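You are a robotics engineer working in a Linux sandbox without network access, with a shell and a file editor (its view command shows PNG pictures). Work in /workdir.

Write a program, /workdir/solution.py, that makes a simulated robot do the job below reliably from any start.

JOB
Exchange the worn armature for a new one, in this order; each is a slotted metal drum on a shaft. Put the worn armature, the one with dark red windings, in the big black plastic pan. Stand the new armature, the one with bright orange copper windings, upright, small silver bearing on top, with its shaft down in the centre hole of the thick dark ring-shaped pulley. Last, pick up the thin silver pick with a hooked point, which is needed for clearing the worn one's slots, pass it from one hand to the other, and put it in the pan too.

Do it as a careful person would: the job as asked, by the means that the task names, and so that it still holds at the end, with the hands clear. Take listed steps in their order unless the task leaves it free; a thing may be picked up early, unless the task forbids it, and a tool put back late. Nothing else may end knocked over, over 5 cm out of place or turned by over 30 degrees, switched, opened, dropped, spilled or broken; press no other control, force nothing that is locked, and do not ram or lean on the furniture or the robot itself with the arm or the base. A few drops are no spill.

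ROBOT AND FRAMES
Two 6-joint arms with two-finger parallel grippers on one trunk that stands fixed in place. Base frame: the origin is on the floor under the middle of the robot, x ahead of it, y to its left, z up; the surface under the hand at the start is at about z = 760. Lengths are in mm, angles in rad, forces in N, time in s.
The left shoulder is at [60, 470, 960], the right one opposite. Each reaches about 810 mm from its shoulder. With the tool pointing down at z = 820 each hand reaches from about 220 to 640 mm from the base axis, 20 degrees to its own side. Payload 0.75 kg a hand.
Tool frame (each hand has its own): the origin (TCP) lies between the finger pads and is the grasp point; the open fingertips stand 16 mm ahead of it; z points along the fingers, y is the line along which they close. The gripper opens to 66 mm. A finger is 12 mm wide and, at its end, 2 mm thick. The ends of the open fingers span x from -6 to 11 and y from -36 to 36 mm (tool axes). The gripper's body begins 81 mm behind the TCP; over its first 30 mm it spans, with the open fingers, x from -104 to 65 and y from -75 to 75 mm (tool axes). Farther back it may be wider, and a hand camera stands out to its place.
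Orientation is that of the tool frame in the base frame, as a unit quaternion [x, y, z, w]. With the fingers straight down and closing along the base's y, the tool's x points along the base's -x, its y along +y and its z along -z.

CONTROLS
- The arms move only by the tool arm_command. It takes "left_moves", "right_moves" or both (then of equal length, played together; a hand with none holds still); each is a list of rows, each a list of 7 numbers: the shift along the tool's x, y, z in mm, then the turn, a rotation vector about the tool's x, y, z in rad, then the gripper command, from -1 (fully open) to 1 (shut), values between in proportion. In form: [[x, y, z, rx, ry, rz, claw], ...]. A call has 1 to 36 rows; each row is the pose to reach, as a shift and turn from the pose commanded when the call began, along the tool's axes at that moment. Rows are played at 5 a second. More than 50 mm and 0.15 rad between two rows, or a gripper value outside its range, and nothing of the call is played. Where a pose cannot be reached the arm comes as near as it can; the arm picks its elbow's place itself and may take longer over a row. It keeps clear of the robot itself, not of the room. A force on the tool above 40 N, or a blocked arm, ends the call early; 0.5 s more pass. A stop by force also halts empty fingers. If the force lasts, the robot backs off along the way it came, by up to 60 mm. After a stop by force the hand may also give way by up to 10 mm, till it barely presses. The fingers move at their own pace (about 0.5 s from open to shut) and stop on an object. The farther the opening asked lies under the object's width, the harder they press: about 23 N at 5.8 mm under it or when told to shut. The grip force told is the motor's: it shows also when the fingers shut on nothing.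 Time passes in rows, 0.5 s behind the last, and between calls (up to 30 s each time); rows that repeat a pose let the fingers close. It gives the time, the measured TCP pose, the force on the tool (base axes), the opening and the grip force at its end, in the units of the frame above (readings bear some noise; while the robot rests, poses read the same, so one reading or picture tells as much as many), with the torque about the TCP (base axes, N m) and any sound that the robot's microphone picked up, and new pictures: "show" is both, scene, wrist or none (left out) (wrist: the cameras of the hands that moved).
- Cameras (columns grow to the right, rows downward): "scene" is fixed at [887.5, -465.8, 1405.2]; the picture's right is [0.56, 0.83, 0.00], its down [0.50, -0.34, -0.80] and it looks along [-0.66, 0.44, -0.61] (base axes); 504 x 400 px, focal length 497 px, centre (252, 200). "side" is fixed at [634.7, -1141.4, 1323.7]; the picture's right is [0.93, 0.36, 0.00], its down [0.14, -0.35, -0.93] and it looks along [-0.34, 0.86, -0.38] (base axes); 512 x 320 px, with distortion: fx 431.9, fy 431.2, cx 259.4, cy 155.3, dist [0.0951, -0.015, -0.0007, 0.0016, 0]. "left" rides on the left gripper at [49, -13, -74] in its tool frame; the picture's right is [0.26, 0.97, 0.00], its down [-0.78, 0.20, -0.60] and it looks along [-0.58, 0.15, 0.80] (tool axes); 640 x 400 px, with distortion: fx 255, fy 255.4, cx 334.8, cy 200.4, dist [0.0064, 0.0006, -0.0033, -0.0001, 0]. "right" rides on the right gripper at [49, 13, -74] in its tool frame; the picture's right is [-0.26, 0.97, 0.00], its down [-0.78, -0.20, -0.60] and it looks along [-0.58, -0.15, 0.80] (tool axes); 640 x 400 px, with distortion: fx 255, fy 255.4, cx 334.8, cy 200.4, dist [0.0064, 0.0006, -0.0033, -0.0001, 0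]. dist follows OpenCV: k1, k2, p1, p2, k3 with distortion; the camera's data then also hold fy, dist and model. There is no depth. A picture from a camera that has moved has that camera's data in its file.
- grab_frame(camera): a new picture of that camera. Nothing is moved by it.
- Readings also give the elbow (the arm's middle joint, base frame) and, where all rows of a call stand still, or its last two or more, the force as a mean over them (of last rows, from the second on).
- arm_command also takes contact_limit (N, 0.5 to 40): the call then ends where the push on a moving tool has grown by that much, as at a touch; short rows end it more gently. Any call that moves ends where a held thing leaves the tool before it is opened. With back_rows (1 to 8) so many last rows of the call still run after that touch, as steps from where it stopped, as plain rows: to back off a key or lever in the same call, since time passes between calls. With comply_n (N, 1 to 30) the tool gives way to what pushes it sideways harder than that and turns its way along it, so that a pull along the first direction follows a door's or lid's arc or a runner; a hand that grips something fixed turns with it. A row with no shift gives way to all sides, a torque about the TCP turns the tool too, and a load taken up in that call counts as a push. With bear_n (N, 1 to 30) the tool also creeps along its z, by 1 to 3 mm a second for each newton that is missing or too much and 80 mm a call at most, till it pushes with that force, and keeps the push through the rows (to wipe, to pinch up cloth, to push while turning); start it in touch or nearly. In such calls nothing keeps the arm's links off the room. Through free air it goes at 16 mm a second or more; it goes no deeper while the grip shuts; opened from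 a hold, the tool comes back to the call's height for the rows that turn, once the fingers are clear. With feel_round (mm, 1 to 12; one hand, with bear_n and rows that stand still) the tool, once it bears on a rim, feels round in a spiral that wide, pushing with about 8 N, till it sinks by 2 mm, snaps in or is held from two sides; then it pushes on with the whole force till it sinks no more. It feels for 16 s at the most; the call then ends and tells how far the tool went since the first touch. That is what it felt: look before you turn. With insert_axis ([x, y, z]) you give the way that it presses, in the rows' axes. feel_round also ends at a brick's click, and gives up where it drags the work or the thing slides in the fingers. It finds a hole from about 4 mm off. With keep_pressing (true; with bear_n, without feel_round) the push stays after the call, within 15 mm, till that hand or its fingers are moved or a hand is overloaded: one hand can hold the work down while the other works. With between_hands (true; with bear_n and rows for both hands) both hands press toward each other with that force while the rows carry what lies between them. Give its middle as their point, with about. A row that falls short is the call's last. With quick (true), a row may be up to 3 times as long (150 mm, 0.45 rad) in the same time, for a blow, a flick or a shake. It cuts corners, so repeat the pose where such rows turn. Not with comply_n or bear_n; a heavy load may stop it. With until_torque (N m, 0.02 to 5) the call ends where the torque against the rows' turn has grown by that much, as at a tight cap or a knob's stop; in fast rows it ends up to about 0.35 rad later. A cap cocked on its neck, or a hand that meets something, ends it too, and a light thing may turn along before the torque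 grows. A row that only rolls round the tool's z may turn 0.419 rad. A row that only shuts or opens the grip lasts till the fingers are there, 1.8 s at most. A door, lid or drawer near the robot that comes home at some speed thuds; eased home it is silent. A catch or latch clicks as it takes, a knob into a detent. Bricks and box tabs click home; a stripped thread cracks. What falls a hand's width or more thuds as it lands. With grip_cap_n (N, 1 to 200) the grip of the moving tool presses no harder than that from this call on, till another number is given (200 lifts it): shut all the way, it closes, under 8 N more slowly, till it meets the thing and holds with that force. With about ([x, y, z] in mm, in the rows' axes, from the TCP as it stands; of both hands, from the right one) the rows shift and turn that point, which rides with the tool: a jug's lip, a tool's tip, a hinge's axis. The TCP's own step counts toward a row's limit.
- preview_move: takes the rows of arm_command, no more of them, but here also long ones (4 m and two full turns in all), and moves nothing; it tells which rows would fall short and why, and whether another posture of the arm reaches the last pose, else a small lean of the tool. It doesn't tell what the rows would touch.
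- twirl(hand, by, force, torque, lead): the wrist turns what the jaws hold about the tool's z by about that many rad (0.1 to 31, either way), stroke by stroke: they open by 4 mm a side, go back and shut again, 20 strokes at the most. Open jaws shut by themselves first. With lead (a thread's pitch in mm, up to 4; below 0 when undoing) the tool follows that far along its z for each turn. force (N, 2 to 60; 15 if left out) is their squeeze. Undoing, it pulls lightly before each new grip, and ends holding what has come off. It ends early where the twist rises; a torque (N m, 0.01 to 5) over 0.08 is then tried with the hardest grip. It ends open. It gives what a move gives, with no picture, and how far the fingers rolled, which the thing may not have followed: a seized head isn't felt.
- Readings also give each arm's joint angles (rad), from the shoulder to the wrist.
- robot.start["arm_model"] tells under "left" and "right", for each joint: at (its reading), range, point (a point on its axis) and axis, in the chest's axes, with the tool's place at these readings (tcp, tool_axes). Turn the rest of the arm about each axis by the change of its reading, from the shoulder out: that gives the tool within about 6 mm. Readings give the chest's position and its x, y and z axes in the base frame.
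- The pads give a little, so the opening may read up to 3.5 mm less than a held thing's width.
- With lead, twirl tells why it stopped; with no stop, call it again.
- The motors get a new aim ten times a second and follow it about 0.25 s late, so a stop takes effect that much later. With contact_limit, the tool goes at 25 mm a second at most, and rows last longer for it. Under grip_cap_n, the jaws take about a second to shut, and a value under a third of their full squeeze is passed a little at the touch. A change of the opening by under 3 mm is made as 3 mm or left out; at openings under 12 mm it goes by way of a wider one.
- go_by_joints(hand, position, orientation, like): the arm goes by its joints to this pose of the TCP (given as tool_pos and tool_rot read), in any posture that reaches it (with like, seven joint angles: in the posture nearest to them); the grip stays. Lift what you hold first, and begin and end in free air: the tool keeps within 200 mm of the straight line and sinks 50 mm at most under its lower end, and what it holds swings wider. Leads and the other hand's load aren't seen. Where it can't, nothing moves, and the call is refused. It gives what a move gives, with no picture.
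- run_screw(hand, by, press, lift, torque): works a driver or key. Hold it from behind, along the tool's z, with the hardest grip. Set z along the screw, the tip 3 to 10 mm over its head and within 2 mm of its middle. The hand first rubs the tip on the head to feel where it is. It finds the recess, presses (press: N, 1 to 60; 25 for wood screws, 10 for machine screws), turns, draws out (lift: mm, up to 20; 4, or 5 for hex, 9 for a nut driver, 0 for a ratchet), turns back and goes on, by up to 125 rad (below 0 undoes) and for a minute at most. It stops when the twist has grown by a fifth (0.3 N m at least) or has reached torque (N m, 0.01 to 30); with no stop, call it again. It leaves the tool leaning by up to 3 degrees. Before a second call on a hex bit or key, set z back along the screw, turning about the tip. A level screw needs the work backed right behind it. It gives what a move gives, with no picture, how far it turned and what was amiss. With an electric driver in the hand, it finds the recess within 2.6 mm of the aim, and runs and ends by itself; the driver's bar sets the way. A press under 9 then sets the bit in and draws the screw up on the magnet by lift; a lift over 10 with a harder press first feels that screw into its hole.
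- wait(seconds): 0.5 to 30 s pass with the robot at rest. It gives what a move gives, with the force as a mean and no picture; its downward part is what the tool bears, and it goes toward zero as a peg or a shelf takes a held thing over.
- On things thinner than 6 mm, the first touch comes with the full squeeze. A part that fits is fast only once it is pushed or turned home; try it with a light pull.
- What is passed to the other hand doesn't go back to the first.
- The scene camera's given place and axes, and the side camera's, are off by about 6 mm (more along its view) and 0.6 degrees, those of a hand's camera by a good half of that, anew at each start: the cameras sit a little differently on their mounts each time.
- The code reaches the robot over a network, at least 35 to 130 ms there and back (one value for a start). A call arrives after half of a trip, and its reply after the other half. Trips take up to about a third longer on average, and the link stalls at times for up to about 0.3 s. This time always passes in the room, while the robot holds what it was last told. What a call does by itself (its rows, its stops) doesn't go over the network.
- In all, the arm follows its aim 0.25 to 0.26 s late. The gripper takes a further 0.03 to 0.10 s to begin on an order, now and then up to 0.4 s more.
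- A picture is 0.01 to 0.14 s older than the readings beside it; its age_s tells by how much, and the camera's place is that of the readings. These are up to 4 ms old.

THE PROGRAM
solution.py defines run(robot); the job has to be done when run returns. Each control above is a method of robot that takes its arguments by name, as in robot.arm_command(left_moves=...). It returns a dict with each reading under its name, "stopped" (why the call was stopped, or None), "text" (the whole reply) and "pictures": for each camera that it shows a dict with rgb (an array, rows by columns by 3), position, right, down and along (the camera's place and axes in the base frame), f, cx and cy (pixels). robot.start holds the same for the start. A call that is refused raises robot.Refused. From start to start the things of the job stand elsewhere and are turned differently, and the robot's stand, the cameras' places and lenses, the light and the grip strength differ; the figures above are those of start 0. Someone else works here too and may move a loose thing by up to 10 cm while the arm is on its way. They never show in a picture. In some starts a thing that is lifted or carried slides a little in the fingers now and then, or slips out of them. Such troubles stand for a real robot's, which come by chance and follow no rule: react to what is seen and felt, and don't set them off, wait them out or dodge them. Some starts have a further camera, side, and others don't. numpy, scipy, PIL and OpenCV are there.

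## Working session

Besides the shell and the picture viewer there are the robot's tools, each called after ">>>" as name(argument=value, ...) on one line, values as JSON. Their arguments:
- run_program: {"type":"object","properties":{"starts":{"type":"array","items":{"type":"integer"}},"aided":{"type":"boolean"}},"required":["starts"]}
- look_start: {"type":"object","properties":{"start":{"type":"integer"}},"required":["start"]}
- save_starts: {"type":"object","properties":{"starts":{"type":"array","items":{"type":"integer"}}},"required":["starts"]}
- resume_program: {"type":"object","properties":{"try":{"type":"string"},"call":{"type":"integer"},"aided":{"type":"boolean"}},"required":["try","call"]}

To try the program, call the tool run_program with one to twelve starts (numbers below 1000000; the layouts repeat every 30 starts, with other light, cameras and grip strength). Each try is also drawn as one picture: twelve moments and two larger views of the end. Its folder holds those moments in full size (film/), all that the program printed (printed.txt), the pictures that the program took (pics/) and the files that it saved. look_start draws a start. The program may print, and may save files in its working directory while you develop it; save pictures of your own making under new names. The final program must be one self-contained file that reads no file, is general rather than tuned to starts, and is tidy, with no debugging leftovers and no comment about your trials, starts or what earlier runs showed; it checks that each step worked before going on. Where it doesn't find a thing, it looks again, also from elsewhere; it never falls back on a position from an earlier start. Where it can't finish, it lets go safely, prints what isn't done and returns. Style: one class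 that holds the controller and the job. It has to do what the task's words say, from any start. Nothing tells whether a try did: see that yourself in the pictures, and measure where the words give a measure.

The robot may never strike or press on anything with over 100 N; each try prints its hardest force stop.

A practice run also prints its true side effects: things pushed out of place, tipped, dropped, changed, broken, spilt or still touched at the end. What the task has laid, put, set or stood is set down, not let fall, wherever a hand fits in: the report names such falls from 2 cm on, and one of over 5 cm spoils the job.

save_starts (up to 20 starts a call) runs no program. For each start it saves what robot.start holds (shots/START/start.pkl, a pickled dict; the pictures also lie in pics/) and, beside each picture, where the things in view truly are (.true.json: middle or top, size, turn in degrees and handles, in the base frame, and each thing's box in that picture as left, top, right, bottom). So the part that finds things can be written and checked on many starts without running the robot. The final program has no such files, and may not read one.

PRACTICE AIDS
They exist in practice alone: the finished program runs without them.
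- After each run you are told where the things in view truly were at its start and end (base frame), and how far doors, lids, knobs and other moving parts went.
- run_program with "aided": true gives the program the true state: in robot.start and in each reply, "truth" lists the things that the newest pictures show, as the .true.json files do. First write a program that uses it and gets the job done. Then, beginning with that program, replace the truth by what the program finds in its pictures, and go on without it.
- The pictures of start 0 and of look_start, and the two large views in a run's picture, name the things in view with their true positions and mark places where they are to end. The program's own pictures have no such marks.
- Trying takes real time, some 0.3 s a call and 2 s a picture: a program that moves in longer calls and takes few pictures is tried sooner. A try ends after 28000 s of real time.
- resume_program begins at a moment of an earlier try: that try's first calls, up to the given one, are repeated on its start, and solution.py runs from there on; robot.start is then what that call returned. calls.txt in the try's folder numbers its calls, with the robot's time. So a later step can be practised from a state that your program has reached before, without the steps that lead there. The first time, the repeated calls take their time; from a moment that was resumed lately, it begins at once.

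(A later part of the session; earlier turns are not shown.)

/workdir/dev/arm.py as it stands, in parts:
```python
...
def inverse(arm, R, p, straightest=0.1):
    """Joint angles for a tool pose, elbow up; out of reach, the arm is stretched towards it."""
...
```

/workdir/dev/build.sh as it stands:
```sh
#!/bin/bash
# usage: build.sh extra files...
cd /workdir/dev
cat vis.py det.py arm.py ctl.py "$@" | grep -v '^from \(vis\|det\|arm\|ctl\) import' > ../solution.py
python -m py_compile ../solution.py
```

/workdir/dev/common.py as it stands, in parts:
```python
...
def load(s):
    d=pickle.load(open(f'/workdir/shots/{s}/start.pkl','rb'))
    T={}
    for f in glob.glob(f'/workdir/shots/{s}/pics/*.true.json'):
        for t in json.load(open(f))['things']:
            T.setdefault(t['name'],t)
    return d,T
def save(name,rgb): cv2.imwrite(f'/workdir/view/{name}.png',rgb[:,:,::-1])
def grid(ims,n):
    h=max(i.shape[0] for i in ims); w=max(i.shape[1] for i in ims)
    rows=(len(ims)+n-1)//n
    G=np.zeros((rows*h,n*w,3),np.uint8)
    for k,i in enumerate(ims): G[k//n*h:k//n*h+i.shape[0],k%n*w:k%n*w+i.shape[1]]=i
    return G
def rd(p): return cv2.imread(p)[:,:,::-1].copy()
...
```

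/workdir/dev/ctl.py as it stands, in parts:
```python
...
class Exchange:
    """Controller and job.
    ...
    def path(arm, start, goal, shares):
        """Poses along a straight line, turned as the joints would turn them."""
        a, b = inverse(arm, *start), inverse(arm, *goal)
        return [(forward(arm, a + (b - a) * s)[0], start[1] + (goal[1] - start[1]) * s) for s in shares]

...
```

```bash
cd /workdir/dev && cp ../solution.py old1/solution_028.py && cat probe.py && cat dig3.py && cat sh.py && ./build.sh job.py probe.py
```

```text
import pickle as _pk
_fit_log=[]; _last=[None]
class Probe(Exchange):
    def __init__(s, robot):
        s.out=open('trace.txt','w'); s.truth={}; s.n=0; s.k=0
        s.note(robot.start)
        class R:
            start=robot.start; Refused=robot.Refused
            def __getattr__(_,name):
                def call(**kw):
                    s.n+=1; r=getattr(robot,name)(**kw); s.note(r); s.raw=r
                    if r.get('stopped') or 'out of reach' in r['text']: s.log('STOP',name,str(r.get('stopped') or r['text'].split('\n')[-1])[:100])
                    return r
                return call
        super().__init__(R())
    def note(s,r):
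        for t in r.get('truth') or []: s.truth[t['name']]=t
    def log(s,*a):
        with np.printoptions(precision=1,suppress=True,linewidth=200):
            print('[%d t%.0f]'%(s.n,s.reply['t']),*[('%.2f'%x if isinstance(x,float) else x) for x in a],file=s.out,flush=True)
    def tr(s,name):
        t=s.truth.get({'worn':'armature','new':'new armature','pulley':'pulley','pan':'drain pan','pick':'hook pick'}[name])
        return 'true %s tilt %s yaw %s'%(np.int32(t['centre']),t['tilt'],t['yaw']) if t else ''
    def move(s,arm,*g,**k):
        q0=s.joints(arm); ok=super().move(arm,*g,**k); R,p=s.pose(arm)
        lag=(inverse(arm,*arm.aim)-inverse(arm,*s.reading(arm)))*1e3
        _,_,ax,pt=forward(arm,s.joints(arm))
        with open('lags.txt','a') as f: print(arm.name,arm.held,int(ok),*inverse(arm,*s.reading(arm)),*lag,*s.reply[arm.name+'_ft_force'],*s.reply[arm.name+'_ft_torque'],file=f)
        s.log(' move',arm.name[0],np.int32(g[-1][1]),'err',p-g[-1][1],'%.1f'%np.degrees(np.linalg.norm(rotvec(R@g[-1][0].T))),'F',np.int32(s.reply[arm.name+'_ft_force']),'gap',s.opening(arm),'bend',float(s.joints(arm)[2]),'' if ok else 'HALTED')
        return ok
    def grip(s,arm,*g,**k):
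        ok=super().grip(arm,*g,**k); s.log(' grip',arm.name[0],np.int32(g),'F',np.int32(s.reply[arm.name+'_ft_force']),'gap',s.opening(arm),s.reply[arm.name+'_grasp_force'],'' if ok else 'HALTED'); return ok
    def squeeze(s,arm,f):
        super().squeeze(arm,f); s.log(' squeeze',f,'gap',s.opening(arm),s.reply[arm.name+'_grasp_force'])
    def own_view(s,arm):
        c=super().own_view(arm); s.cam=c; pic=dict(s.raw['pictures'][arm.name]); pic['rgb']=cv2.imencode('.png',pic['rgb'])[1]; W=compose(s.pose(arm),arm.mount)
        _pk.dump(dict(pic=pic,R=W[0].T,p=W[1],free=np.packbits(c.free),things=s.things,truth=s.truth,tool=s.pose(arm),mount=arm.mount,held=arm.held,grasp=getattr(arm,'grasp',None),gap=s.opening(arm),
            other=[(s.pose(a),s.opening(a),getattr(a,'grasp',None)) for a in (s.left,s.right) if a is not arm][0]),open('cam%03d.pkl'%s.n,'wb'))
        return c
    def shot(s,cam,name,pose,text=''):
        im=cam.rgb.copy()
        if pose is not None:
            if name=='pick':
                for a,b in (([25.5,0,0],[-25.5,0,0]),([-25.5,-5,0],[-25.5,5,0]),([-50,0,0],[-56,0,0])): cv2.line(im,*[tuple(np.int32(project(cam,pose[0]@x+pose[1])+.5)) for x in (a,b)],(0,255,255))
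            else: im[cv2.Canny(render(cam,MODELS[name] if isinstance(name,str) else name,*pose)*25,5,5)>0]=(0,255,255)
        cv2.putText(im,'%d %s'%(s.n,text),(3,im.shape[0]-8),0,0.8,(255,255,0),2)
        s.k+=1; cv2.imwrite('shot%03d.jpg'%s.k,im[...,::-1])
    def spot(s,arm,name,cam=None):
        _fit_log.clear(); cam=cam or s.view(arm); ok=super().spot(arm,name,cam); t=s.things.get(name)
        s.log('spot#%d'%(s.k+1),arm.name[0],name,ok,t and s.middle(name),t and 'tilt %d az %d'%(np.degrees(tilt_of(t[0])),np.degrees(heading(t[0][:,0] if tilt_of(t[0])<0.3 else t[0][:,2]))),' '.join(_fit_log),s.tr(name),'off',np.degrees(s.state[arm.slot]))
        s.shot(cam,name,t,'%s %s'%(name,ok)); return ok
    def measure_held(s,arm):
        _fit_log.clear(); _sup.clear(); nm=arm.held; ok=super().measure_held(arm); _fit_log.append('s%.2f>%.2f'%(_sup[0],max(_sup))); R,p=compose(arm.grasp,arm.end.frame); ax=R[:,2]; W=compose(s.pose(arm),arm.grasp)
        s.log('HELD#%d'%(s.k+1),ok,'neck',p,'pitch %.0f roll %.1f'%(np.degrees(np.arctan2(-ax[0],-ax[2])),np.degrees(np.arcsin(ax[1]))),'c',W[1]+55*W[0][:,2],'tilt %.0f'%np.degrees(tilt_of(W[0])),' '.join(_fit_log),s.tr(nm))
        s.shot(s.cam,nm,arm.grasp,'held %s'%ok); return ok
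    def measure_offered(s,g,t):
        _sup.clear(); b=g.grasp; super().measure_offered(g,t); s.log('OFFER#%d'%(s.k+1),g.grasp[1]-b[1],np.degrees(rotvec(g.grasp[0]@b[0].T)),'s%.2f'%max(_sup),g.grasp is not b); s.shot(s.cam,PICK,g.grasp,'offer')
    def shifted(s,name):
        _sup.clear(); _fit_log.clear(); r=super().shifted(name); s.log('NOTE shifted' if r else 'unshifted',name,'s%.2f'%_sup[0] if _sup else '',*_fit_log,s.tr(name)); return r
    def pick_binned(s):
        _fit_log.clear(); r=super().pick_binned()
        if s.passed: s.log('pick_binned#%d'%(s.k+1),r,*_fit_log,s.tr('pick')); s.shot(s.cam,'pick',_last[0],'binned %s'%r)
        return r
def _wrap(name):
    f=getattr(Exchange,name)
    def g(s,*a,**k):
        s.log('>>',name,*[x.name if hasattr(x,'name') else x for x in a if isinstance(x,str) or hasattr(x,'name')]); r=f(s,*a,**k)
        if isinstance(r,(bool,np.bool_)): s.log('<<',name,('yes' if r else 'no') if name in ('worn_binned','new_seated') else r)
        return r
    setattr(Probe,name,g)
for _n in [n for n in vars(Exchange) if n.split('_')[0] in ('bin','seat','take','pass','lay','carry','touch','let','overview','survey','locate','put','rehang','draw','lower','worn','new','bring')and n!='new_arm']: _wrap(_n)
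_refine,_find_pick=refine,find_pick
def refine(*a,**k):
    f=_refine(*a,**k); _fit_log.append('(s%.2f w%.2f)'%(f.support,f.worth) if f else '(-)'); return f
def find_pick(*a,**k):
    f=_find_pick(*a,**k); _last[0]=f[1]; _fit_log.append('(%.2f)'%f[0]); return f
_sup=[]; _fit=fit
def fit(*a,**k):
    f=_fit(*a,**k); _sup.append(f.support); return f
_follow=follow_pick
def follow_pick(*a,**k):
    f=_follow(*a,**k); _fit_log.append('(f%.2f)'%f[0]); return f
def run(robot):
    p=Probe(robot)
    try: globals().get('experiment',Probe.run)(p)
    except Exception as e:
        import traceback; p.log(traceback.format_exc()); print('CRASH',repr(e))
"""short digest: only events"""
import sys,glob,re
import numpy as np
for run in sorted(glob.glob('/workdir/runs/'+sys.argv[1]+'*')):
    L=open(run+'/trace.txt').read().split('\n'); ctx=''; out=[]; n={}
    for l in L:
        if '>>' in l:
            ctx=l.split('>>')[1].strip(); k=ctx.split()[0]; n[k]=n.get(k,0)+1
        t=re.sub(r'\s+',' ',l.split(' off [')[0])
        if 'STOP' in l or 'Error' in l or 'NOTE' in l or ('<<' in l and 'False' in l and 'pick_binned' not in l) or ('False' in l and 'spot' in l and not ctx.startswith(('survey','let_go'))) or (('HELD' in l or 'OFFER' in l or 'pick_binned#' in l) and 'False' in l):
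            out.append('   '+ctx[:16].ljust(17)+t[:135])
    print(run.split('start')[1],{k:v for k,v in n.items() if k in('bin_worn','seat_new','bin_pick','put_aside','pass_pick','lower_into_pulley') and (v>1 or k=='put_aside')}); print(*out,sep='\n',end='\n' if out else '')
import sys
from common import *
run=sorted(glob.glob('/workdir/runs/'+sys.argv[1]+'*'))[-1]
fs=sorted(glob.glob(run+'/**/shot*.jpg',recursive=True))
sel=[]
for a in sys.argv[2:]:
    if '-' in a[1:]: lo,hi=a.split('-'); sel+=fs[int(lo)-1:int(hi)]
    else: sel.append(fs[int(a)-1 if int(a)>0 else int(a)])
ims=[rd(f) for f in sel or fs]
n=2 if len(ims)<=4 else 3 if len(ims)<=9 else 4
if n>2: ims=[cv2.resize(i,None,fx=2.4/n,fy=2.4/n,interpolation=cv2.INTER_AREA) for i in ims]
save('a',grid(ims,n)); print(run,len(fs))
```

>>> run_program(starts=[305], aided=true)

```text
start 305: the program ran to its end; ended at 221 s after 123 calls; force stops 0; side effects: none; picture: runs/029_start305/film.png
truly, at the start (base frame, mm): armature middle [428.0, -242.0, 815.0], turned -179.0 degrees; drain pan middle [339.0, -415.0, 789.0], turned -153.0 degrees; new armature middle [414.0, 25.0, 815.0], turned -8.0 degrees; pulley bore top [420.0, -100.0, 763.0], turned -90.0 degrees; hook pick middle [291.0, -86.0, 764.0], turned 153.0 degrees; armature bearing middle [428.0, -242.0, 859.0], turned to -0.0 degrees (shut 0.0, open 360.0); scorched slot wedge middle [461.0, -252.0, 829.0], turned -179.0 degrees; screwdriver middle [670.0, -351.0, 778.0], turned 17.0 degrees
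truly, at the end (base frame, mm): armature middle [356.0, -411.0, 801.0], turned 169.0 degrees; drain pan middle [342.0, -414.0, 789.0], turned -153.0 degrees; new armature middle [420.0, -101.0, 818.0], turned -75.0 degrees; pulley bore top [420.0, -100.0, 763.0], turned -90.0 degrees; hook pick middle [283.0, -437.0, 772.0], turned 121.0 degrees; slot wedge middle [340.0, -426.0, 828.0], turned 169.0 degrees; slot wedge middle [335.0, -416.0, 828.0], turned 169.0 degrees; slot wedge middle [347.0, -434.0, 825.0], turned 169.0 degrees; slot wedge middle [332.0, -407.0, 825.0], turned 169.0 degrees; armature bearing middle [387.0, -393.0, 827.0], turned to -0.0 degrees (shut 0.0, open 360.0); scorched slot wedge middle [391.0, -419.0, 790.0], turned 169.0 degrees; new armature bearing middle [420.0, -101.0, 862.0], turned to -0.1 degrees (shut 0.0, open 360.0); screwdriver middle [670.0, -351.0, 778.0], turned 17.0 degrees; pulley middle [420.0, -100.0, 778.0], turned -90.0 degrees; pulley bearing middle [420.0, -100.0, 781.0], turned to -0.0 degrees (shut 0.0, open 360.0); long nose pliers handle middle [682.0, -378.0, 770.0], turned to 0.0 degrees (shut 0.0, open 32.0)
truly, parts that move: armature bearing turns from 0 (shut) to 360 (open) degrees: -0 at the start, -0 to -0 on the way, -0 at the end; new armature bearing turns from 0 (shut) to 360 (open) degrees: 0 at the start, -0.1 to 0 on the way, -0.1 at the end; pulley bearing turns from 0 (shut) to 360 (open) degrees: -0 at the start, -0 to -0 on the way, -0 at the end; compressor shaft turns from 0 (shut) to 360 (open) degrees: -0 at the start, -0 to -0 on the way, -0 at the end; puller tip slides from -50 (shut) to 20 (open) mm: -0 at the start, -0 to -0 on the way, -0 at the end; long nose pliers handle turns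 from 0 (shut) to 32 (open) degrees: 0 at the start, 0 to 0 on the way, 0 at the end
Done.
```

```bash
cd /workdir/runs; sed -n '/>> seat_new/,/>> new_seated/p' 029_start305/trace.txt | cut -c1-210; ls 028_start305/pics | grep png | tr '\n' ' '; ls 028_start305/film; sed -n 150,267p 028_start305/calls.txt | awk '{printf "%s:%s:%s ", $1,$2,substr($4,1,1)}'
```

```text
[49 t81] >> seat_new
[49 t81] >> seat_cost left
[49 t81] >> seat_cost left
[49 t81] >> seat_cost left
[49 t81] >> seat_cost left
[49 t81] >> seat_cost left
[49 t81] >> seat_cost left
[49 t81] >> seat_cost left
[49 t81] >> seat_cost left
[49 t81] >> seat_cost left
[49 t81] >> seat_cost left
[49 t81] >> seat_cost right
[49 t81] >> seat_cost right
[49 t81] >> seat_cost right
[49 t81] >> seat_cost right
[49 t81] >> seat_cost right
[49 t81] >> seat_cost right
[49 t81] >> seat_cost right
[49 t81] >> seat_cost right
[49 t81] >> seat_cost right
[49 t81] >> seat_cost right
[49 t81] >> take_armature left new
[49 t81] >> seat_cost left
[49 t81] >> seat_cost left
[49 t81] >> seat_cost left
[49 t81] >> seat_cost left
[49 t81] >> seat_cost left
[49 t81] >> seat_cost left
[49 t81] >> seat_cost left
[49 t81] >> seat_cost left
[49 t81] >> seat_cost left
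[49 t81] >> seat_cost left
[50 t86]  move l [361  34 914] err [ 2.1  2.2 -0.8] 0.2 F [0 0 5] gap 44.00 bend 1.44 
[51 t86] spot#21 l new True [427.   25.7 815. ] tilt 0 az 0 (s0.50 w0.76) true [414  25 815] tilt 0 yaw -8.0 off [ 0.4  0.1 -0.2  0.7 -1.7 -0. ]
[52 t88]  move l [394  30 883] err [-0.1  1.  -1.2] 0.3 F [-5 11  3] gap 44.00 bend 1.39 
[53 t88] spot#22 l new True [426.4  26.  815. ] tilt 0 az 0 (s0.52 w0.77) true [414  25 815] tilt 0 yaw -8.0 off [ 0.4  0.2 -0.3  0.8 -1.6 -0.1]
[54 t89]  move l [418  27 858] err [ 1.6 -0.6  0.5] 0.3 F [-8 12  4] gap 44.00 bend 1.32 
[55 t89] spot#23 l new True [426.3  26.2 815. ] tilt 0 az 0 (s0.44 w0.68) true [414  25 815] tilt 0 yaw -8.0 off [ 0.4  0.3 -0.3  0.8 -1.6 -0.1]
[56 t90]  move l [418  27 858] err [ 0.6 -0.1 -2.1] 0.3 F [  7 -13  -7] gap 44.00 bend 1.32 
[57 t92]  move l [418  27 858] err [ 0.2  1.  -0.2] 0.2 F [  8 -16  -7] gap 44.00 bend 1.33 
[58 t94]  grip l [36 30 26  0  0] F [ 5 -7 -2] gap 26.10 24.20 
[59 t95]  move l [418  27 883] err [ 0.7  0.8 -2.6] 0.4 F [  1   0 -16] gap 26.10 bend 1.31 
[60 t95] HELD#24 True neck [ 3.8  0.  14. ] pitch 48 roll 0.2 c [425.2  27.4 836.8] tilt 2 s0.51>0.51 true [415  25 837] tilt 1 yaw -8.0
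[60 t95] << take_armature True
[60 t95] >> rehang left
[60 t95] >> seat_cost left
[60 t95] >> seat_cost left
[60 t95] >> seat_cost left
[60 t95] >> seat_cost left
[60 t95] >> seat_cost left
[60 t95] >> seat_cost left
[60 t95] >> seat_cost left
[60 t95] >> seat_cost left
[60 t95] >> seat_cost left
[60 t95] >> seat_cost left
[60 t95] << rehang True
[60 t95] >> bring_over left pulley
[60 t95] >> carry left
[62 t106]  move l [429 -92 920] err [-0.7  0.6 -6.3] 1.2 F [0 2 0] gap 26.10 bend 0.93 
[62 t106] << carry True
[63 t106] unshifted pulley s0.44 (s0.46 w0.53) (-) true [ 420 -100  778] tilt 0 yaw -90.0
[64 t106] HELD#25 True neck [ 3.8  0.2 13.9] pitch 48 roll 0.3 c [431.2 -98.  869.7] tilt 1 s0.47>0.47 true [ 419 -100  869] tilt 1 yaw -76.0
[64 t106] >> carry left
[65 t108]  move l [429 -92 920] err [-0.3  0.9 -7.1] 0.8 F [ 1 -4  1] gap 26.10 bend 0.93 
[65 t108] << carry True
[65 t108] >> lower_into_pulley left
[66 t109]  move l [429 -92 910] err [ 0.4  0.7 -2.4] 0.2 F [0 0 2] gap 26.10 bend 0.95 
[67 t110]  move l [429 -92 910] err [ 0.3  0.8 -2.8] 0.2 F [0 1 1] gap 26.10 bend 0.95 
[68 t111]  move l [429 -92 910] err [ 1.8 -0.2 -0.2] 0.3 F [-11  14  -1] gap 26.10 bend 0.94 
[69 t111] HELD#26 True neck [ 3.8  0.1 13.8] pitch 48 roll 0.2 c [433.8 -99.8 865.9] tilt 0 s0.48>0.48 true [ 422 -102  865] tilt 2 yaw -75.0
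[70 t112]  move l [429 -92 906] err [ 0.6 -0.3 -0.3] 0.3 F [ 0 -1  1] gap 26.10 bend 0.95 
[71 t114]  move l [429 -92 879] err [-1.1  0.  -3.5] 0.4 F [-3  2  1] gap 26.10 bend 0.98 
[71 t114] >> touch_down left
[72 t115]  move l [429 -92 870] err [ 0.3 -0.4 -1.2] 0.4 F [ 1 -2  2] gap 26.10 bend 0.98 
[73 t117]  move l [429 -92 853] err [ 0.6 -0.5  9.3] 0.6 F [-11  12   6] gap 26.10 bend 0.99 
[73 t117] << lower_into_pulley True
[73 t117] >> let_go left
[75 t120]  grip l [29 44 44] F [ 3 -5  1] gap 44.20 0.00 
[76 t122]  move l [416 -50 902] err [-0.7 -0.4  3.1] 0.4 F [ 11 -15  -6] gap 44.20 bend 1.22 
[76 t122] >> new_seated
000_left.png 000_right.png 000_scene.png 000_side.png 001_scene.png 003_left.png 006_right.png 009_right.png 011_right.png 014_right.png 015_scene.png 018_right.png 020_right.png 023_right.png 025_right.png 027_right.png 032_right.png 035_scene.png 036_right.png 048_right.png 050_right.png 053_left.png 055_left.png 058_left.png 060_left.png 063_left.png 065_left.png 067_left.png 072_left.png 075_scene.png 076_left.png 083_left.png 095_left.png 096_scene.png 100_left.png 105_left.png 108_scene.png 109_left.png 124_left.png 125_scene.png 126_side.png 128_left.png 130_left.png 133_left.png 135_left.png 137_left.png 140_left.png 144_left.png 146_left.png 154_left.png 165_left.png 167_left.png 169_left.png 171_left.png 178_left.png 189_left.png 192_left.png 195_left.png 197_left.png 203_left.png 213_left.png 216_left.png 218_left.png 220_left.png 226_left.png 236_left.png 238_left.png 241_left.png 243_left.png 249_left.png 259_left.png 261_left.png 263_left.png 265_left.png 272_left.png 281_left.png 284_left.png 286_left.png 288_left.png 294_left.png 304_left.png 00_0s.png
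01_21s.png
02_38s.png
03_66s.png
04_95s.png
05_122s.png
06_153s.png
07_178s.png
08_230s.png
09_313s.png
10_392s.png
11_469s.png
150:264.6:g 151:270.1:a 152:271.5:a 153:273.3:a 154:274.8:a 155:278.0:a 156:279.0:a 157:280.6:a 158:282.6:a 159:288.6:a 160:288.6:g 161:293.5:a 162:293.6:g 163:295.4:a 164:296.4:a 165:296.5:g 166:298.1:a 167:298.2:g 168:299.2:a 169:301.7:a 170:302.9:a 171:305.6:a 172:306.8:a 173:306.9:g 174:313.4:a 175:314.8:a 176:316.3:a 177:319.5:a 178:320.5:a 179:322.5:a 180:324.5:a 181:327.8:a 182:327.9:g 183:331.7:a 184:331.8:g 185:333.6:a 186:333.7:g 187:335.3:a 188:335.4:g 189:336.4:a 190:338.6:a 191:339.8:a 192:342.6:a 193:343.8:a 194:344.0:g 195:350.2:a 196:351.5:a 197:353.3:a 198:356.3:a 199:357.2:a 200:358.6:a 201:360.6:a 202:364.6:a 203:364.6:g 204:368.0:a 205:368.1:g 206:369.9:a 207:370.0:g 208:371.6:a 209:371.7:g 210:372.7:a 211:375.0:a 212:376.2:a 213:379.0:a 214:380.1:a 215:380.2:g 216:385.5:a 217:386.9:a 218:388.7:a 219:391.9:a 220:392.9:a 221:394.2:a 222:396.2:a 223:399.0:a 224:399.0:g 225:401.8:a 226:401.8:g 227:403.6:a 228:403.7:g 229:405.3:a 230:405.3:g 231:406.4:a 232:408.6:a 233:409.8:a 234:412.6:a 235:413.8:a 236:413.8:g 237:419.4:a 238:420.8:a 239:422.3:a 240:425.5:a 241:426.5:a 242:428.3:a 243:430.3:a 244:432.5:a 245:432.5:g 246:434.5:a 247:434.6:g 248:436.4:a 249:436.5:g 250:438.1:a 251:438.2:g 252:439.2:a 253:441.2:a 254:442.4:a 255:445.2:a 256:446.8:a 257:446.9:g 258:454.1:a 259:455.5:a 260:457.1:a 261:460.2:a 262:461.2:a 263:463.0:a 264:465.0:a 265:466.8:a 266:466.8:g 267:468.8:a 
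```

```bash
cd /workdir/dev; cat common.py | head -40; python - <<'E'
from common import *
run='/workdir/runs/028_start305/pics/'
fs=[f for f in sorted(glob.glob(run+'*.png')) if 67<=int(f.split('/')[-1][:3])<=130]
ims=[]
for f in fs:
    im=cv2.resize(rd(f),(426,266),interpolation=cv2.INTER_AREA); cv2.putText(im,f.split('/')[-1],(3,20),0,0.7,(255,255,0),2); ims.append(im)
save('a',grid(ims[:15],3))
E
cat /workdir/runs/028_start305/pics/083_left.json
```

```text
import pickle, json, numpy as np, cv2, glob, os
def load(s):
    d=pickle.load(open(f'/workdir/shots/{s}/start.pkl','rb'))
    T={}
    for f in glob.glob(f'/workdir/shots/{s}/pics/*.true.json'):
        for t in json.load(open(f))['things']:
            T.setdefault(t['name'],t)
    return d,T
def save(name,rgb): cv2.imwrite(f'/workdir/view/{name}.png',rgb[:,:,::-1])
def grid(ims,n):
    h=max(i.shape[0] for i in ims); w=max(i.shape[1] for i in ims)
    rows=(len(ims)+n-1)//n
    G=np.zeros((rows*h,n*w,3),np.uint8)
    for k,i in enumerate(ims): G[k//n*h:k//n*h+i.shape[0],k%n*w:k%n*w+i.shape[1]]=i
    return G
def rd(p): return cv2.imread(p)[:,:,::-1].copy()
def runpics(run,names): return [rd(f'/workdir/runs/{run}/pics/{n}.png') for n in names]
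def proj(c,P):
    R=np.array([c['right'],c['down'],c['along']],float); q=(np.asarray(P,float)-c['position'])@R.T
    x=q[...,0]/q[...,2]; y=q[...,1]/q[...,2]
    if 'dist' in c:
        k1,k2,p1,p2,k3=c['dist']; r2=x*x+y*y; g=1+k1*r2+k2*r2*r2+k3*r2**3
        x,y=x*g+2*p1*x*y+p2*(r2+2*x*x), y*g+p1*(r2+2*y*y)+2*p2*x*y
    return np.stack([c['f']*x+c['cx'],c.get('fy',c['f'])*y+c['cy']],-1)
def rect(c,o,u,v,ur,vr,s):
    U,V=np.meshgrid(np.arange(ur[0],ur[1],1/s),np.arange(vr[1],vr[0],-1/s))
    p=proj(c,np.array(o)+U[...,None]*u+V[...,None]*v).astype(np.float32)
    return cv2.remap(c['rgb'],p[...,0],p[...,1],cv2.INTER_CUBIC)
def ticks(im,ur,vr,s,step=10):
    im=im.copy()
    for u in range(int(np.ceil(ur[0]/step))*step,int(ur[1]),step):
        x=int((u-ur[0])*s); cv2.putText(im,str(u),(x-8,12),0,0.35,(0,255,255),1)
        for v in range(int(np.ceil(vr[0]/step))*step,int(vr[1]),step): cv2.circle(im,(x,int((vr[1]-v)*s)),1,(0,255,255),-1)
    for v in range(int(np.ceil(vr[0]/step))*step,int(vr[1]),step): cv2.putText(im,str(v),(0,int((vr[1]-v)*s)+3),0,0.35,(0,255,255),1)
    return im
def loadcam(V,path,placed=True):
    d=pickle.load(open(path,'rb')); pic=dict(d['pic']); pic['rgb']=cv2.imdecode(pic['rgb'],1)
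    c=V.camera(pic); c.R,c.p=d['R'],d['p']; c.free=np.unpackbits(d['free'])[:c.free.size].reshape(c.free.shape).copy()
    return c,d
{"position": [343.5, -44.1, 914.3], "right": [0.483, 0.8576, -0.1761], "down": [0.1792, 0.1001, 0.9787], "along": [0.857, -0.5043, -0.1053], "f": 255.0, "cx": 334.8, "cy": 200.4, "fy": 255.4, "dist": [0.0064, 0.0006, -0.0033, -0.0001, 0], "model": "radial", "age_s": 0.032}
```

View /workdir/view/a.png

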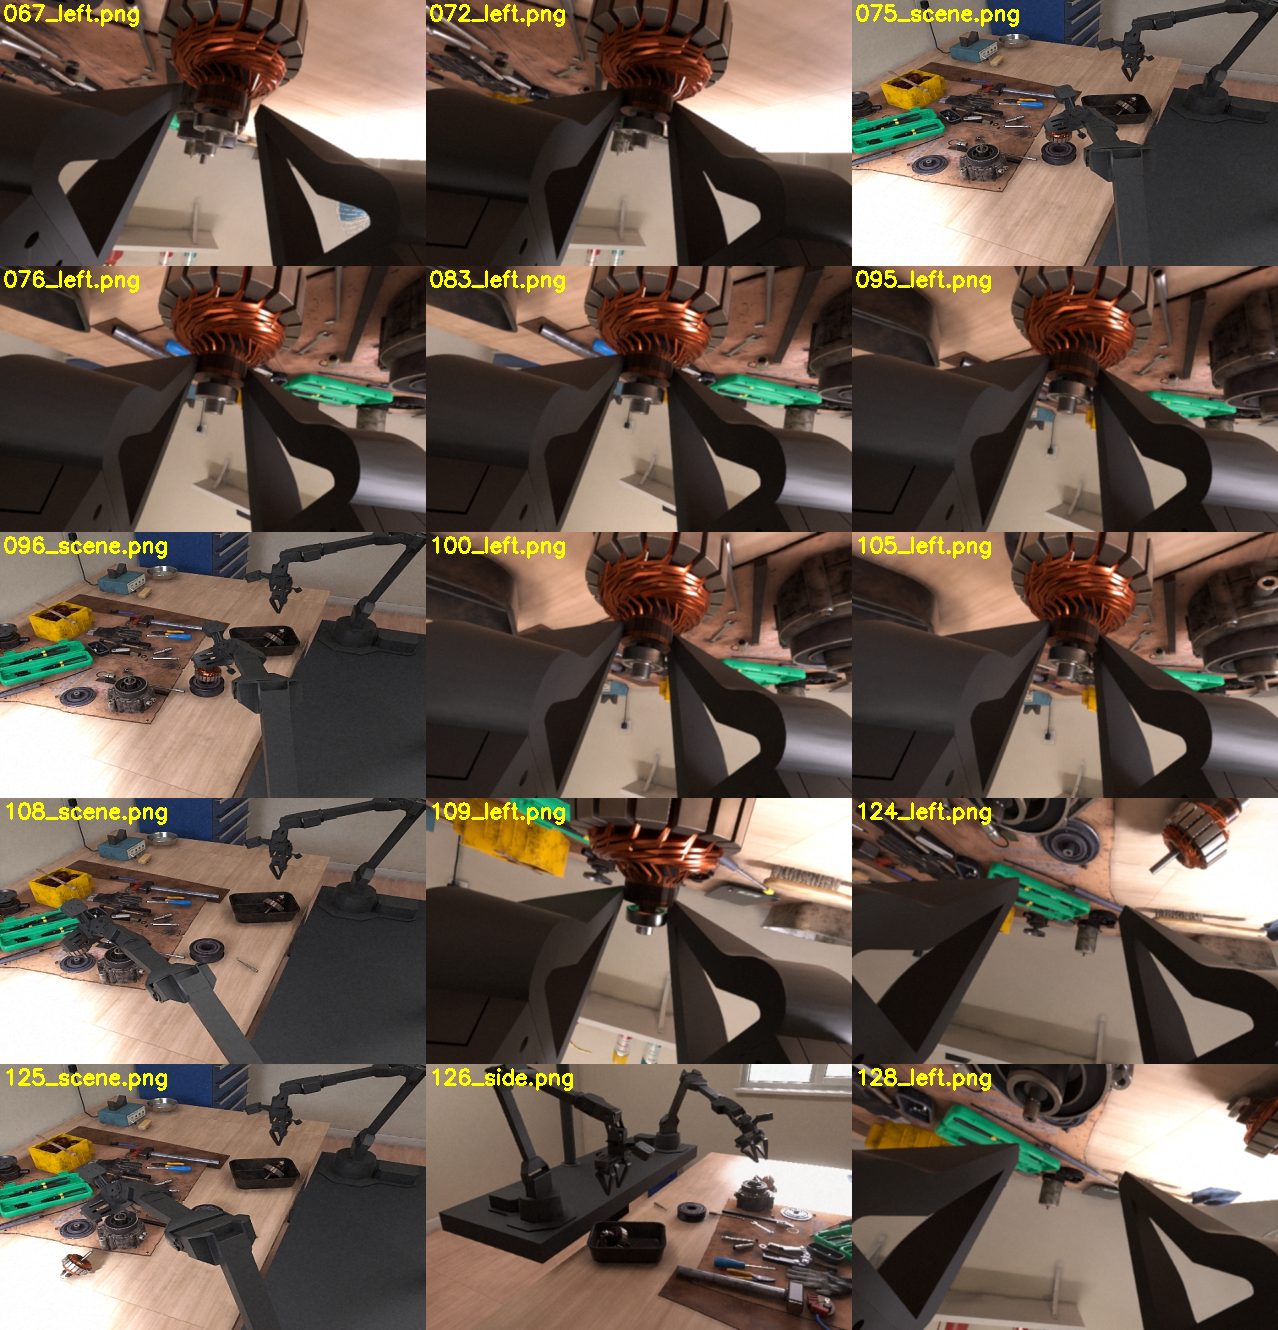

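```bash
cd /workdir/dev; cat > poses.py <<'E'
import sys
from common import *
sys.path.insert(0,'/workdir'); import solution as S
run=sorted(glob.glob('/workdir/runs/'+sys.argv[1]+'*'))[-1]
lo,hi=int(sys.argv[2]),int(sys.argv[3])
from types import SimpleNamespace as NS
d,_=load(0)
for f in sorted(glob.glob(run+'/pics/*.json')):
    b=os.path.basename(f)
    if 'true' in b or not lo<=int(b[:3])<=hi or ('left' not in b and 'right' not in b): continue
    c=json.load(open(f)); s=1 if 'left' in b else -1
    M=np.array([[0.26*s,0.97,0],[-0.78,0.2*s,-0.6],[-0.58,0.15*s,0.8]]); u,_,vt=np.linalg.svd(M); M=u@vt
    C=np.array([c['right'],c['down'],c['along']]); R=C.T@M; p=np.array(c['position'])-R@[49,-13*s,-74]
    class X: start=d
    ex=S.Exchange(X); arm=ex.left if s>0 else ex.right
    print(b,np.int32(p),'z',R[:,2].round(2),'q',S.inverse(arm,R,p).round(2))
E
python poses.py 028_start305 60 200
```

```text
060_left.json [367  54 976] z [ 0.23 -0.14 -0.96] q [-0.98  0.59  1.13  0.13  1.17 -0.47]
063_left.json [358  24 912] z [ 0.71  0.11 -0.7 ] q [-1.25  0.8   1.19  0.87  1.16 -1.73]
065_left.json [388  27 881] z [ 0.71  0.11 -0.7 ] q [-1.19  0.87  1.18  0.9   1.09 -1.74]
067_left.json [415  31 858] z [ 0.7   0.11 -0.7 ] q [-1.13  0.93  1.15  0.92  1.03 -1.75]
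072_left.json [413  31 879] z [ 0.7   0.11 -0.71] q [-1.14  0.89  1.13  0.88  1.07 -1.69]
076_left.json [420 -89 910] z [ 0.56 -0.45 -0.69] q [-1.09  0.93  0.95  0.57  0.58 -0.76]
083_left.json [419 -89 901] z [ 0.58 -0.46 -0.67] q [-1.09  0.94  1.    0.66  0.51 -0.86]
095_left.json [411 -80 892] z [ 0.51 -0.37 -0.77] q [-1.09  0.96  0.91  0.45  0.69 -0.63]
100_left.json [404 -79 906] z [ 0.48 -0.33 -0.81] q [-1.1   0.96  0.84  0.38  0.82 -0.54]
105_left.json [401 -68 899] z [ 0.45 -0.29 -0.84] q [-1.09  0.96  0.85  0.36  0.86 -0.51]
109_left.json [717 110 914] z [ 0.83 -0.16 -0.53] q [-0.59  1.27  0.41  0.64  0.58 -0.8 ]
124_left.json [594 144 943] z [ 0.6  -0.19 -0.78] q [-0.61  0.78  1.06  0.31  0.67 -0.48]
128_left.json [580 115 924] z [ 0.69  0.02 -0.72] q [-0.75  0.88  0.97  0.72  0.83 -1.13]
130_left.json [608 174 940] z [ 0.5  -0.37 -0.78] q [-0.46  0.77  1.09 -0.19  0.63  0.26]
133_left.json [ 297  158 1042] z [-0.02  0.   -1.  ] q [-0.91  0.31  1.29 -0.01  1.56 -0.37]
135_left.json [ 240    8 1016] z [ 0.21 -0.16 -0.96] q [-1.26  0.52  1.11  0.16  1.29 -0.62]
137_left.json [554 324 964] z [ 0.25 -0.06 -0.97] q [-0.29  0.59  1.18  0.02  1.12 -0.13]
140_left.json [584 376 903] z [ 0.16 -0.25 -0.96] q [-0.09  0.75  1.12 -0.27  1.1   0.91]
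144_left.json [590 364 863] z [ 0.16 -0.24 -0.96] q [-0.12  0.82  1.14 -0.26  1.    0.89]
146_left.json [599 357 832] z [ 0.16 -0.24 -0.96] q [-0.13  0.9   1.11 -0.27  0.96  0.89]
154_left.json [619 332 893] z [ 0.15 -0.23 -0.96] q [-0.17  0.92  0.85 -0.22  1.18  0.76]
165_left.json [391 313 967] z [-0.02 -0.01 -1.  ] q [-0.43  0.27  1.59 -0.02  1.29 -0.17]
167_left.json [400 394 875] z [-0.02 -0.52 -0.85] q [ 0.08  0.39  1.89 -0.65  1.03 -1.1 ]
169_left.json [398 373 835] z [-0.01 -0.54 -0.84] q [ 0.03  0.49  1.93 -0.75  0.91 -1.  ]
171_left.json [398 356 805] z [-0.01 -0.54 -0.84] q [-0.02  0.57  1.94 -0.83  0.82 -0.95]
178_left.json [398 327 879] z [-0.02 -0.52 -0.85] q [-0.11  0.39  1.88 -0.69  0.96 -1.23]
189_left.json [389 356 967] z [-0.03 -0.   -1.  ] q [-0.33  0.22  1.65 -0.01  1.29 -0.14]
192_left.json [390 379 903] z [-0.03  0.   -1.  ] q [-0.27  0.3   1.8  -0.01  1.08  1.21]
195_left.json [389 377 858] z [-0.03  0.03 -1.  ] q [-0.28  0.38  1.86  0.02  0.94  1.16]
197_left.json [389 377 824] z [-0.03  0.03 -1.  ] q [-0.29  0.46  1.89  0.03  0.84  1.15]
```

```bash
cd /workdir; cat > solution.py <<'E'
def run(robot):
    print(robot.start['text'][:1500])
E
```

```text
(no output)
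```

>>> resume_program(try="028_start305", call=59, aided=true)

```text
start 305: the program ran to its end; ended at 107 s after 0 calls; force stops 0; side effects: spare armature is still touched; spare armature does not stay where it was left; picture: runs/030_start305/film.png
truly, at the start (base frame, mm): armature middle [428.0, -242.0, 815.0], turned -179.0 degrees; drain pan middle [339.0, -415.0, 789.0], turned -153.0 degrees; new armature middle [414.0, 25.0, 815.0], turned -8.0 degrees; pulley bore top [420.0, -100.0, 763.0], turned -90.0 degrees; hook pick middle [291.0, -86.0, 764.0], turned 153.0 degrees; armature bearing middle [428.0, -242.0, 859.0], turned to -0.0 degrees (shut 0.0, open 360.0); scorched slot wedge middle [461.0, -252.0, 829.0], turned -179.0 degrees; screwdriver middle [670.0, -351.0, 778.0], turned 17.0 degrees
truly, at the end (base frame, mm): armature middle [307.0, -432.0, 801.0], turned -161.0 degrees; drain pan middle [339.0, -415.0, 789.0], turned -153.0 degrees; new armature middle [419.0, -98.0, 870.0], turned -55.0 degrees; pulley bore top [420.0, -100.0, 763.0], turned -90.0 degrees; hook pick middle [291.0, -86.0, 764.0], turned 153.0 degrees; new armature bearing middle [418.0, -97.0, 915.0], turned to 0.0 degrees (shut 0.0, open 360.0); pulley middle [420.0, -100.0, 778.0], turned -90.0 degrees; scorched slot wedge middle [307.0, -421.0, 836.0], turned -161.0 degrees; pulley bearing middle [420.0, -100.0, 781.0], turned to -0.0 degrees (shut 0.0, open 360.0); slot wedge middle [323.0, -416.0, 828.0], turned -161.0 degrees; scorched slot wedge middle [330.0, -441.0, 829.0], turned -161.0 degrees; slot wedge middle [304.0, -407.0, 825.0], turned -161.0 degrees; armature bearing middle [289.0, -463.0, 827.0],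 turned to -0.1 degrees (shut 0.0, open 360.0); slot wedge middle [294.0, -406.0, 820.0], turned -161.0 degrees; socket wrench middle [534.0, -50.0, 768.0], turned 4.0 degrees; compressor shaft middle [576.0, 54.0, 878.0], turned to -0.0 degrees (shut 0.0, open 360.0)
truly, parts that move: armature bearing turns from 0 (shut) to 360 (open) degrees: -0 at the start, -0.1 to -0 on the way, -0.1 at the end; new armature bearing turns from 0 (shut) to 360 (open) degrees: 0 at the start, 0 to 0 on the way, 0 at the end; pulley bearing turns from 0 (shut) to 360 (open) degrees: -0 at the start, -0 to -0 on the way, -0 at the end; compressor shaft turns from 0 (shut) to 360 (open) degrees: -0 at the start, -0 to -0 on the way, -0 at the end; puller tip slides from -50 (shut) to 20 (open) mm: -0 at the start, -0 to -0 on the way, -0 at the end; long nose pliers handle turns from 0 (shut) to 32 (open) degrees: 0 at the start, 0 to 0 on the way, 0 at the end
t: 106.8
left_tool_pos: [419.2, -89.2, 910.6]
left_tool_rot: [0.314, 0.865, -0.122, 0.371]
left_ft_force: [0.9, -3.9, 2.6]
left_ft_torque: [0.39, 0.19, 0.3]
left_finger_gap: 26.6
left_grasp_force: 24.1
left_joint angles: [1.089, 0.737, 0.0, 1.15, -0.576, 0.574, 0.771]
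left_elbow: [174.0, 251.8, 1141.9]
right_tool_pos: [303.6, -430.5, 966.3]
right_tool_rot: [-0.066, 0.998, -0.018, -0.018]
right_ft_force: [-2.3, -1.1, 0.9]
right_ft_torque: [-0.05, 0.03, -0.03]
right_finger_gap: 60.2
right_grasp_force: 0.1
right_joint angles: [0.187, -0.29, 0.0, 2.196, -0.033, 1.276, 0.063]
right_elbow: [32.0, -475.0, 1265.0]
left joints allow a turn about the tool's z of: [3.84, -2.269]
chest position: [0.2, -0.0, 959.9]
chest axes: [[1.0, 0.0, -0.0001], [0.0, 1.0, 0.0], [0.0001, 0.0, 1.0]]
```

>>> resume_program(try="028_start305", call=62, aided=true)

```text
start 305: the program ran to its end; ended at 113 s after 0 calls; force stops 1, the hardest at 40 N; side effects: spare armature is still touched; picture: runs/031_start305/film.png
truly, at the start (base frame, mm): armature middle [428.0, -242.0, 815.0], turned -179.0 degrees; drain pan middle [339.0, -415.0, 789.0], turned -153.0 degrees; new armature middle [414.0, 25.0, 815.0], turned -8.0 degrees; pulley bore top [420.0, -100.0, 763.0], turned -90.0 degrees; hook pick middle [291.0, -86.0, 764.0], turned 153.0 degrees; armature bearing middle [428.0, -242.0, 859.0], turned to -0.0 degrees (shut 0.0, open 360.0); scorched slot wedge middle [461.0, -252.0, 829.0], turned -179.0 degrees; screwdriver middle [670.0, -351.0, 778.0], turned 17.0 degrees
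truly, at the end (base frame, mm): armature middle [307.0, -432.0, 801.0], turned -161.0 degrees; drain pan middle [339.0, -415.0, 789.0], turned -153.0 degrees; new armature middle [418.0, -92.0, 860.0], turned -54.0 degrees; pulley bore top [420.0, -100.0, 763.0], turned -90.0 degrees; hook pick middle [291.0, -86.0, 764.0], turned 153.0 degrees; new armature bearing middle [417.0, -92.0, 904.0], turned to 0.0 degrees (shut 0.0, open 360.0); pulley middle [420.0, -100.0, 778.0], turned -90.0 degrees; pulley bearing middle [420.0, -100.0, 781.0], turned to -0.0 degrees (shut 0.0, open 360.0); scorched slot wedge middle [307.0, -421.0, 836.0], turned -161.0 degrees; slot wedge middle [323.0, -416.0, 828.0], turned -161.0 degrees; scorched slot wedge middle [330.0, -441.0, 829.0], turned -161.0 degrees; slot wedge middle [304.0, -407.0, 825.0], turned -161.0 degrees; armature bearing middle [289.0, -463.0, 827.0], turned to -0.1 degrees (shut 0.0, open 360.0); slot wedge middle [294.0, -406.0, 820.0], turned -161.0 degrees; socket wrench middle [534.0, -50.0, 768.0], turned 4.0 degrees; wire scrap middle [545.0, -166.0, 766.0], turned -82.0 degrees
truly, parts that move: armature bearing turns from 0 (shut) to 360 (open) degrees: -0 at the start, -0.1 to -0 on the way, -0.1 at the end; new armature bearing turns from 0 (shut) to 360 (open) degrees: 0 at the start, 0 to 0 on the way, 0 at the end; pulley bearing turns from 0 (shut) to 360 (open) degrees: -0 at the start, -0 to -0 on the way, -0 at the end
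t: 113.1
left_tool_pos: [418.5, -83.6, 900.4]
left_tool_rot: [0.314, 0.868, -0.113, 0.369]
left_ft_force: [-9.5, 19.4, -3.4]
left_ft_torque: [-0.31, -0.19, -0.21]
left_finger_gap: 26.6
left_grasp_force: 24.1
left_joint angles: [1.089, 0.738, 0.0, 1.178, -0.6, 0.569, 0.796]
left_elbow: [174.0, 251.8, 1141.9]
right_tool_pos: [303.6, -430.5, 966.1]
right_tool_rot: [-0.066, 0.998, -0.018, -0.018]
right_ft_force: [-3.8, -2.1, -1.3]
right_ft_torque: [0.0, -0.17, -0.01]
right_finger_gap: 60.2
right_grasp_force: 0.1
right_joint angles: [0.187, -0.288, 0.0, 2.196, -0.033, 1.276, 0.063]
right_elbow: [32.0, -475.0, 1265.0]
left joints allow a turn about the tool's z of: [3.84, -2.269]
chest position: [0.2, -0.0, 959.9]
chest axes: [[1.0, 0.0, -0.0001], [0.0, 1.0, 0.0], [0.0001, 0.0, 1.0]]
stops so far: 1, the hardest at 40 N
stopped in row 5 (left hand): the force on the tool passed its limit at 40 N (the readings are from after the stop); the commanded pose is now the measured one
```

>>> resume_program(try="028_start305", call=68, aided=true)

```text
start 305: the program ran to its end; ended at 122 s after 0 calls; force stops 1, the hardest at 40 N; side effects: spare armature is still touched; spare armature does not stay where it was left; picture: runs/032_start305/film.png
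truly, at the start (base frame, mm): armature middle [428.0, -242.0, 815.0], turned -179.0 degrees; drain pan middle [339.0, -415.0, 789.0], turned -153.0 degrees; new armature middle [414.0, 25.0, 815.0], turned -8.0 degrees; pulley bore top [420.0, -100.0, 763.0], turned -90.0 degrees; hook pick middle [291.0, -86.0, 764.0], turned 153.0 degrees; armature bearing middle [428.0, -242.0, 859.0], turned to -0.0 degrees (shut 0.0, open 360.0); scorched slot wedge middle [461.0, -252.0, 829.0], turned -179.0 degrees; screwdriver middle [670.0, -351.0, 778.0], turned 17.0 degrees
truly, at the end (base frame, mm): armature middle [307.0, -432.0, 801.0], turned -161.0 degrees; drain pan middle [339.0, -415.0, 789.0], turned -153.0 degrees; new armature middle [418.0, -99.0, 859.0], turned -55.0 degrees; pulley bore top [420.0, -100.0, 763.0], turned -90.0 degrees; hook pick middle [291.0, -86.0, 764.0], turned 153.0 degrees; new armature bearing middle [417.0, -97.0, 904.0], turned to 0.0 degrees (shut 0.0, open 360.0); pulley middle [420.0, -100.0, 778.0], turned -90.0 degrees; pulley bearing middle [420.0, -100.0, 781.0], turned to -0.0 degrees (shut 0.0, open 360.0); scorched slot wedge middle [307.0, -421.0, 836.0], turned -161.0 degrees; slot wedge middle [323.0, -416.0, 828.0], turned -161.0 degrees; scorched slot wedge middle [330.0, -441.0, 829.0], turned -161.0 degrees; slot wedge middle [304.0, -407.0, 825.0], turned -161.0 degrees; armature bearing middle [289.0, -463.0, 827.0], turned to -0.1 degrees (shut 0.0, open 360.0); slot wedge middle [294.0, -406.0, 820.0], turned -161.0 degrees; socket wrench middle [534.0, -50.0, 768.0], turned 4.0 degrees; wire scrap middle [545.0, -166.0, 766.0], turned -82.0 degrees
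truly, parts that move: armature bearing turns from 0 (shut) to 360 (open) degrees: -0 at the start, -0.1 to -0 on the way, -0.1 at the end; new armature bearing turns from 0 (shut) to 360 (open) degrees: 0 at the start, 0 to 0 on the way, 0 at the end; pulley bearing turns from 0 (shut) to 360 (open) degrees: -0 at the start, -0 to -0 on the way, -0 at the end
t: 122.4
left_tool_pos: [418.9, -89.1, 899.4]
left_tool_rot: [0.31, 0.86, -0.13, 0.385]
left_ft_force: [-0.4, -1.2, 0.8]
left_ft_torque: [0.38, 0.15, 0.33]
left_finger_gap: 26.6
left_grasp_force: 24.1
left_joint angles: [1.091, 0.74, 0.0, 1.201, -0.67, 0.508, 0.876]
left_elbow: [174.0, 251.8, 1140.9]
right_tool_pos: [303.9, -430.3, 966.4]
right_tool_rot: [-0.067, 0.997, -0.018, -0.018]
right_ft_force: [-2.5, -1.6, -0.3]
right_ft_torque: [-0.01, -0.09, -0.01]
right_finger_gap: 60.2
right_grasp_force: 0.1
right_joint angles: [0.187, -0.288, 0.0, 2.194, -0.033, 1.276, 0.063]
right_elbow: [32.0, -475.0, 1265.0]
left joints allow a turn about the tool's z of: [3.84, -2.094]
chest position: [0.2, -0.0, 959.9]
chest axes: [[1.0, 0.0, -0.0001], [0.0, 1.0, 0.0], [0.0001, 0.0, 1.0]]
stops so far: 1, the hardest at 40 N
```

```bash
cd /workdir; cat > solution.py <<'E'
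def run(robot):
    print('\n'.join(l for l in robot.start['text'].split('\n') if not l.startswith(('right','chest','left joints allow','left_elbow','left_finger','left_grasp'))))
E
```

```text
(no output)
```

>>> resume_program(try="028_start305", call=71)

```text
start 305: the program ran to its end; ended at 125 s after 0 calls; force stops 0; side effects: spare armature is still touched; picture: runs/033_start305/film.png
truly, at the start (base frame, mm): armature middle [428.0, -242.0, 815.0], turned -179.0 degrees; drain pan middle [339.0, -415.0, 789.0], turned -153.0 degrees; new armature middle [414.0, 25.0, 815.0], turned -8.0 degrees; pulley bore top [420.0, -100.0, 763.0], turned -90.0 degrees; hook pick middle [291.0, -86.0, 764.0], turned 153.0 degrees; armature bearing middle [428.0, -242.0, 859.0], turned to -0.0 degrees (shut 0.0, open 360.0); scorched slot wedge middle [461.0, -252.0, 829.0], turned -179.0 degrees; screwdriver middle [670.0, -351.0, 778.0], turned 17.0 degrees
truly, at the end (base frame, mm): armature middle [307.0, -432.0, 801.0], turned -161.0 degrees; drain pan middle [339.0, -415.0, 789.0], turned -153.0 degrees; new armature middle [421.0, -100.0, 863.0], turned -55.0 degrees; pulley bore top [420.0, -100.0, 763.0], turned -90.0 degrees; hook pick middle [291.0, -86.0, 764.0], turned 153.0 degrees; new armature bearing middle [419.0, -98.0, 908.0], turned to 0.0 degrees (shut 0.0, open 360.0); pulley middle [420.0, -100.0, 778.0], turned -90.0 degrees; pulley bearing middle [420.0, -100.0, 781.0], turned to -0.0 degrees (shut 0.0, open 360.0); scorched slot wedge middle [307.0, -421.0, 836.0], turned -161.0 degrees; slot wedge middle [323.0, -416.0, 828.0], turned -161.0 degrees; scorched slot wedge middle [330.0, -441.0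, 829.0], turned -161.0 degrees; slot wedge middle [304.0, -407.0, 825.0], turned -161.0 degrees; armature bearing middle [289.0, -463.0, 827.0], turned to -0.1 degrees (shut 0.0, open 360.0); slot wedge middle [294.0, -406.0, 820.0], turned -161.0 degrees; socket wrench middle [534.0, -50.0, 768.0], turned 4.0 degrees; compressor shaft middle [576.0, 54.0, 878.0], turned to -0.0 degrees (shut 0.0, open 360.0)
truly, parts that move: armature bearing turns from 0 (shut) to 360 (open) degrees: -0 at the start, -0.1 to -0 on the way, -0.1 at the end; new armature bearing turns from 0 (shut) to 360 (open) degrees: 0 at the start, 0 to 0 on the way, 0 at the end; pulley bearing turns from 0 (shut) to 360 (open) degrees: -0 at the start, -0 to -0 on the way, -0 at the end; compressor shaft turns from 0 (shut) to 360 (open) degrees: -0 at the start, -0 to -0 on the way, -0 at the end
t: 125.3
left_tool_pos: [421.3, -90.1, 903.4]
left_tool_rot: [0.307, 0.859, -0.131, 0.388]
left_ft_force: [-6.2, 14.3, -2.5]
left_ft_torque: [-0.17, 0.03, -0.07]
left_joint angles: [1.089, 0.74, 0.0, 1.189, -0.668, 0.513, 0.873]
stops so far: 1, the hardest at 40 N
```

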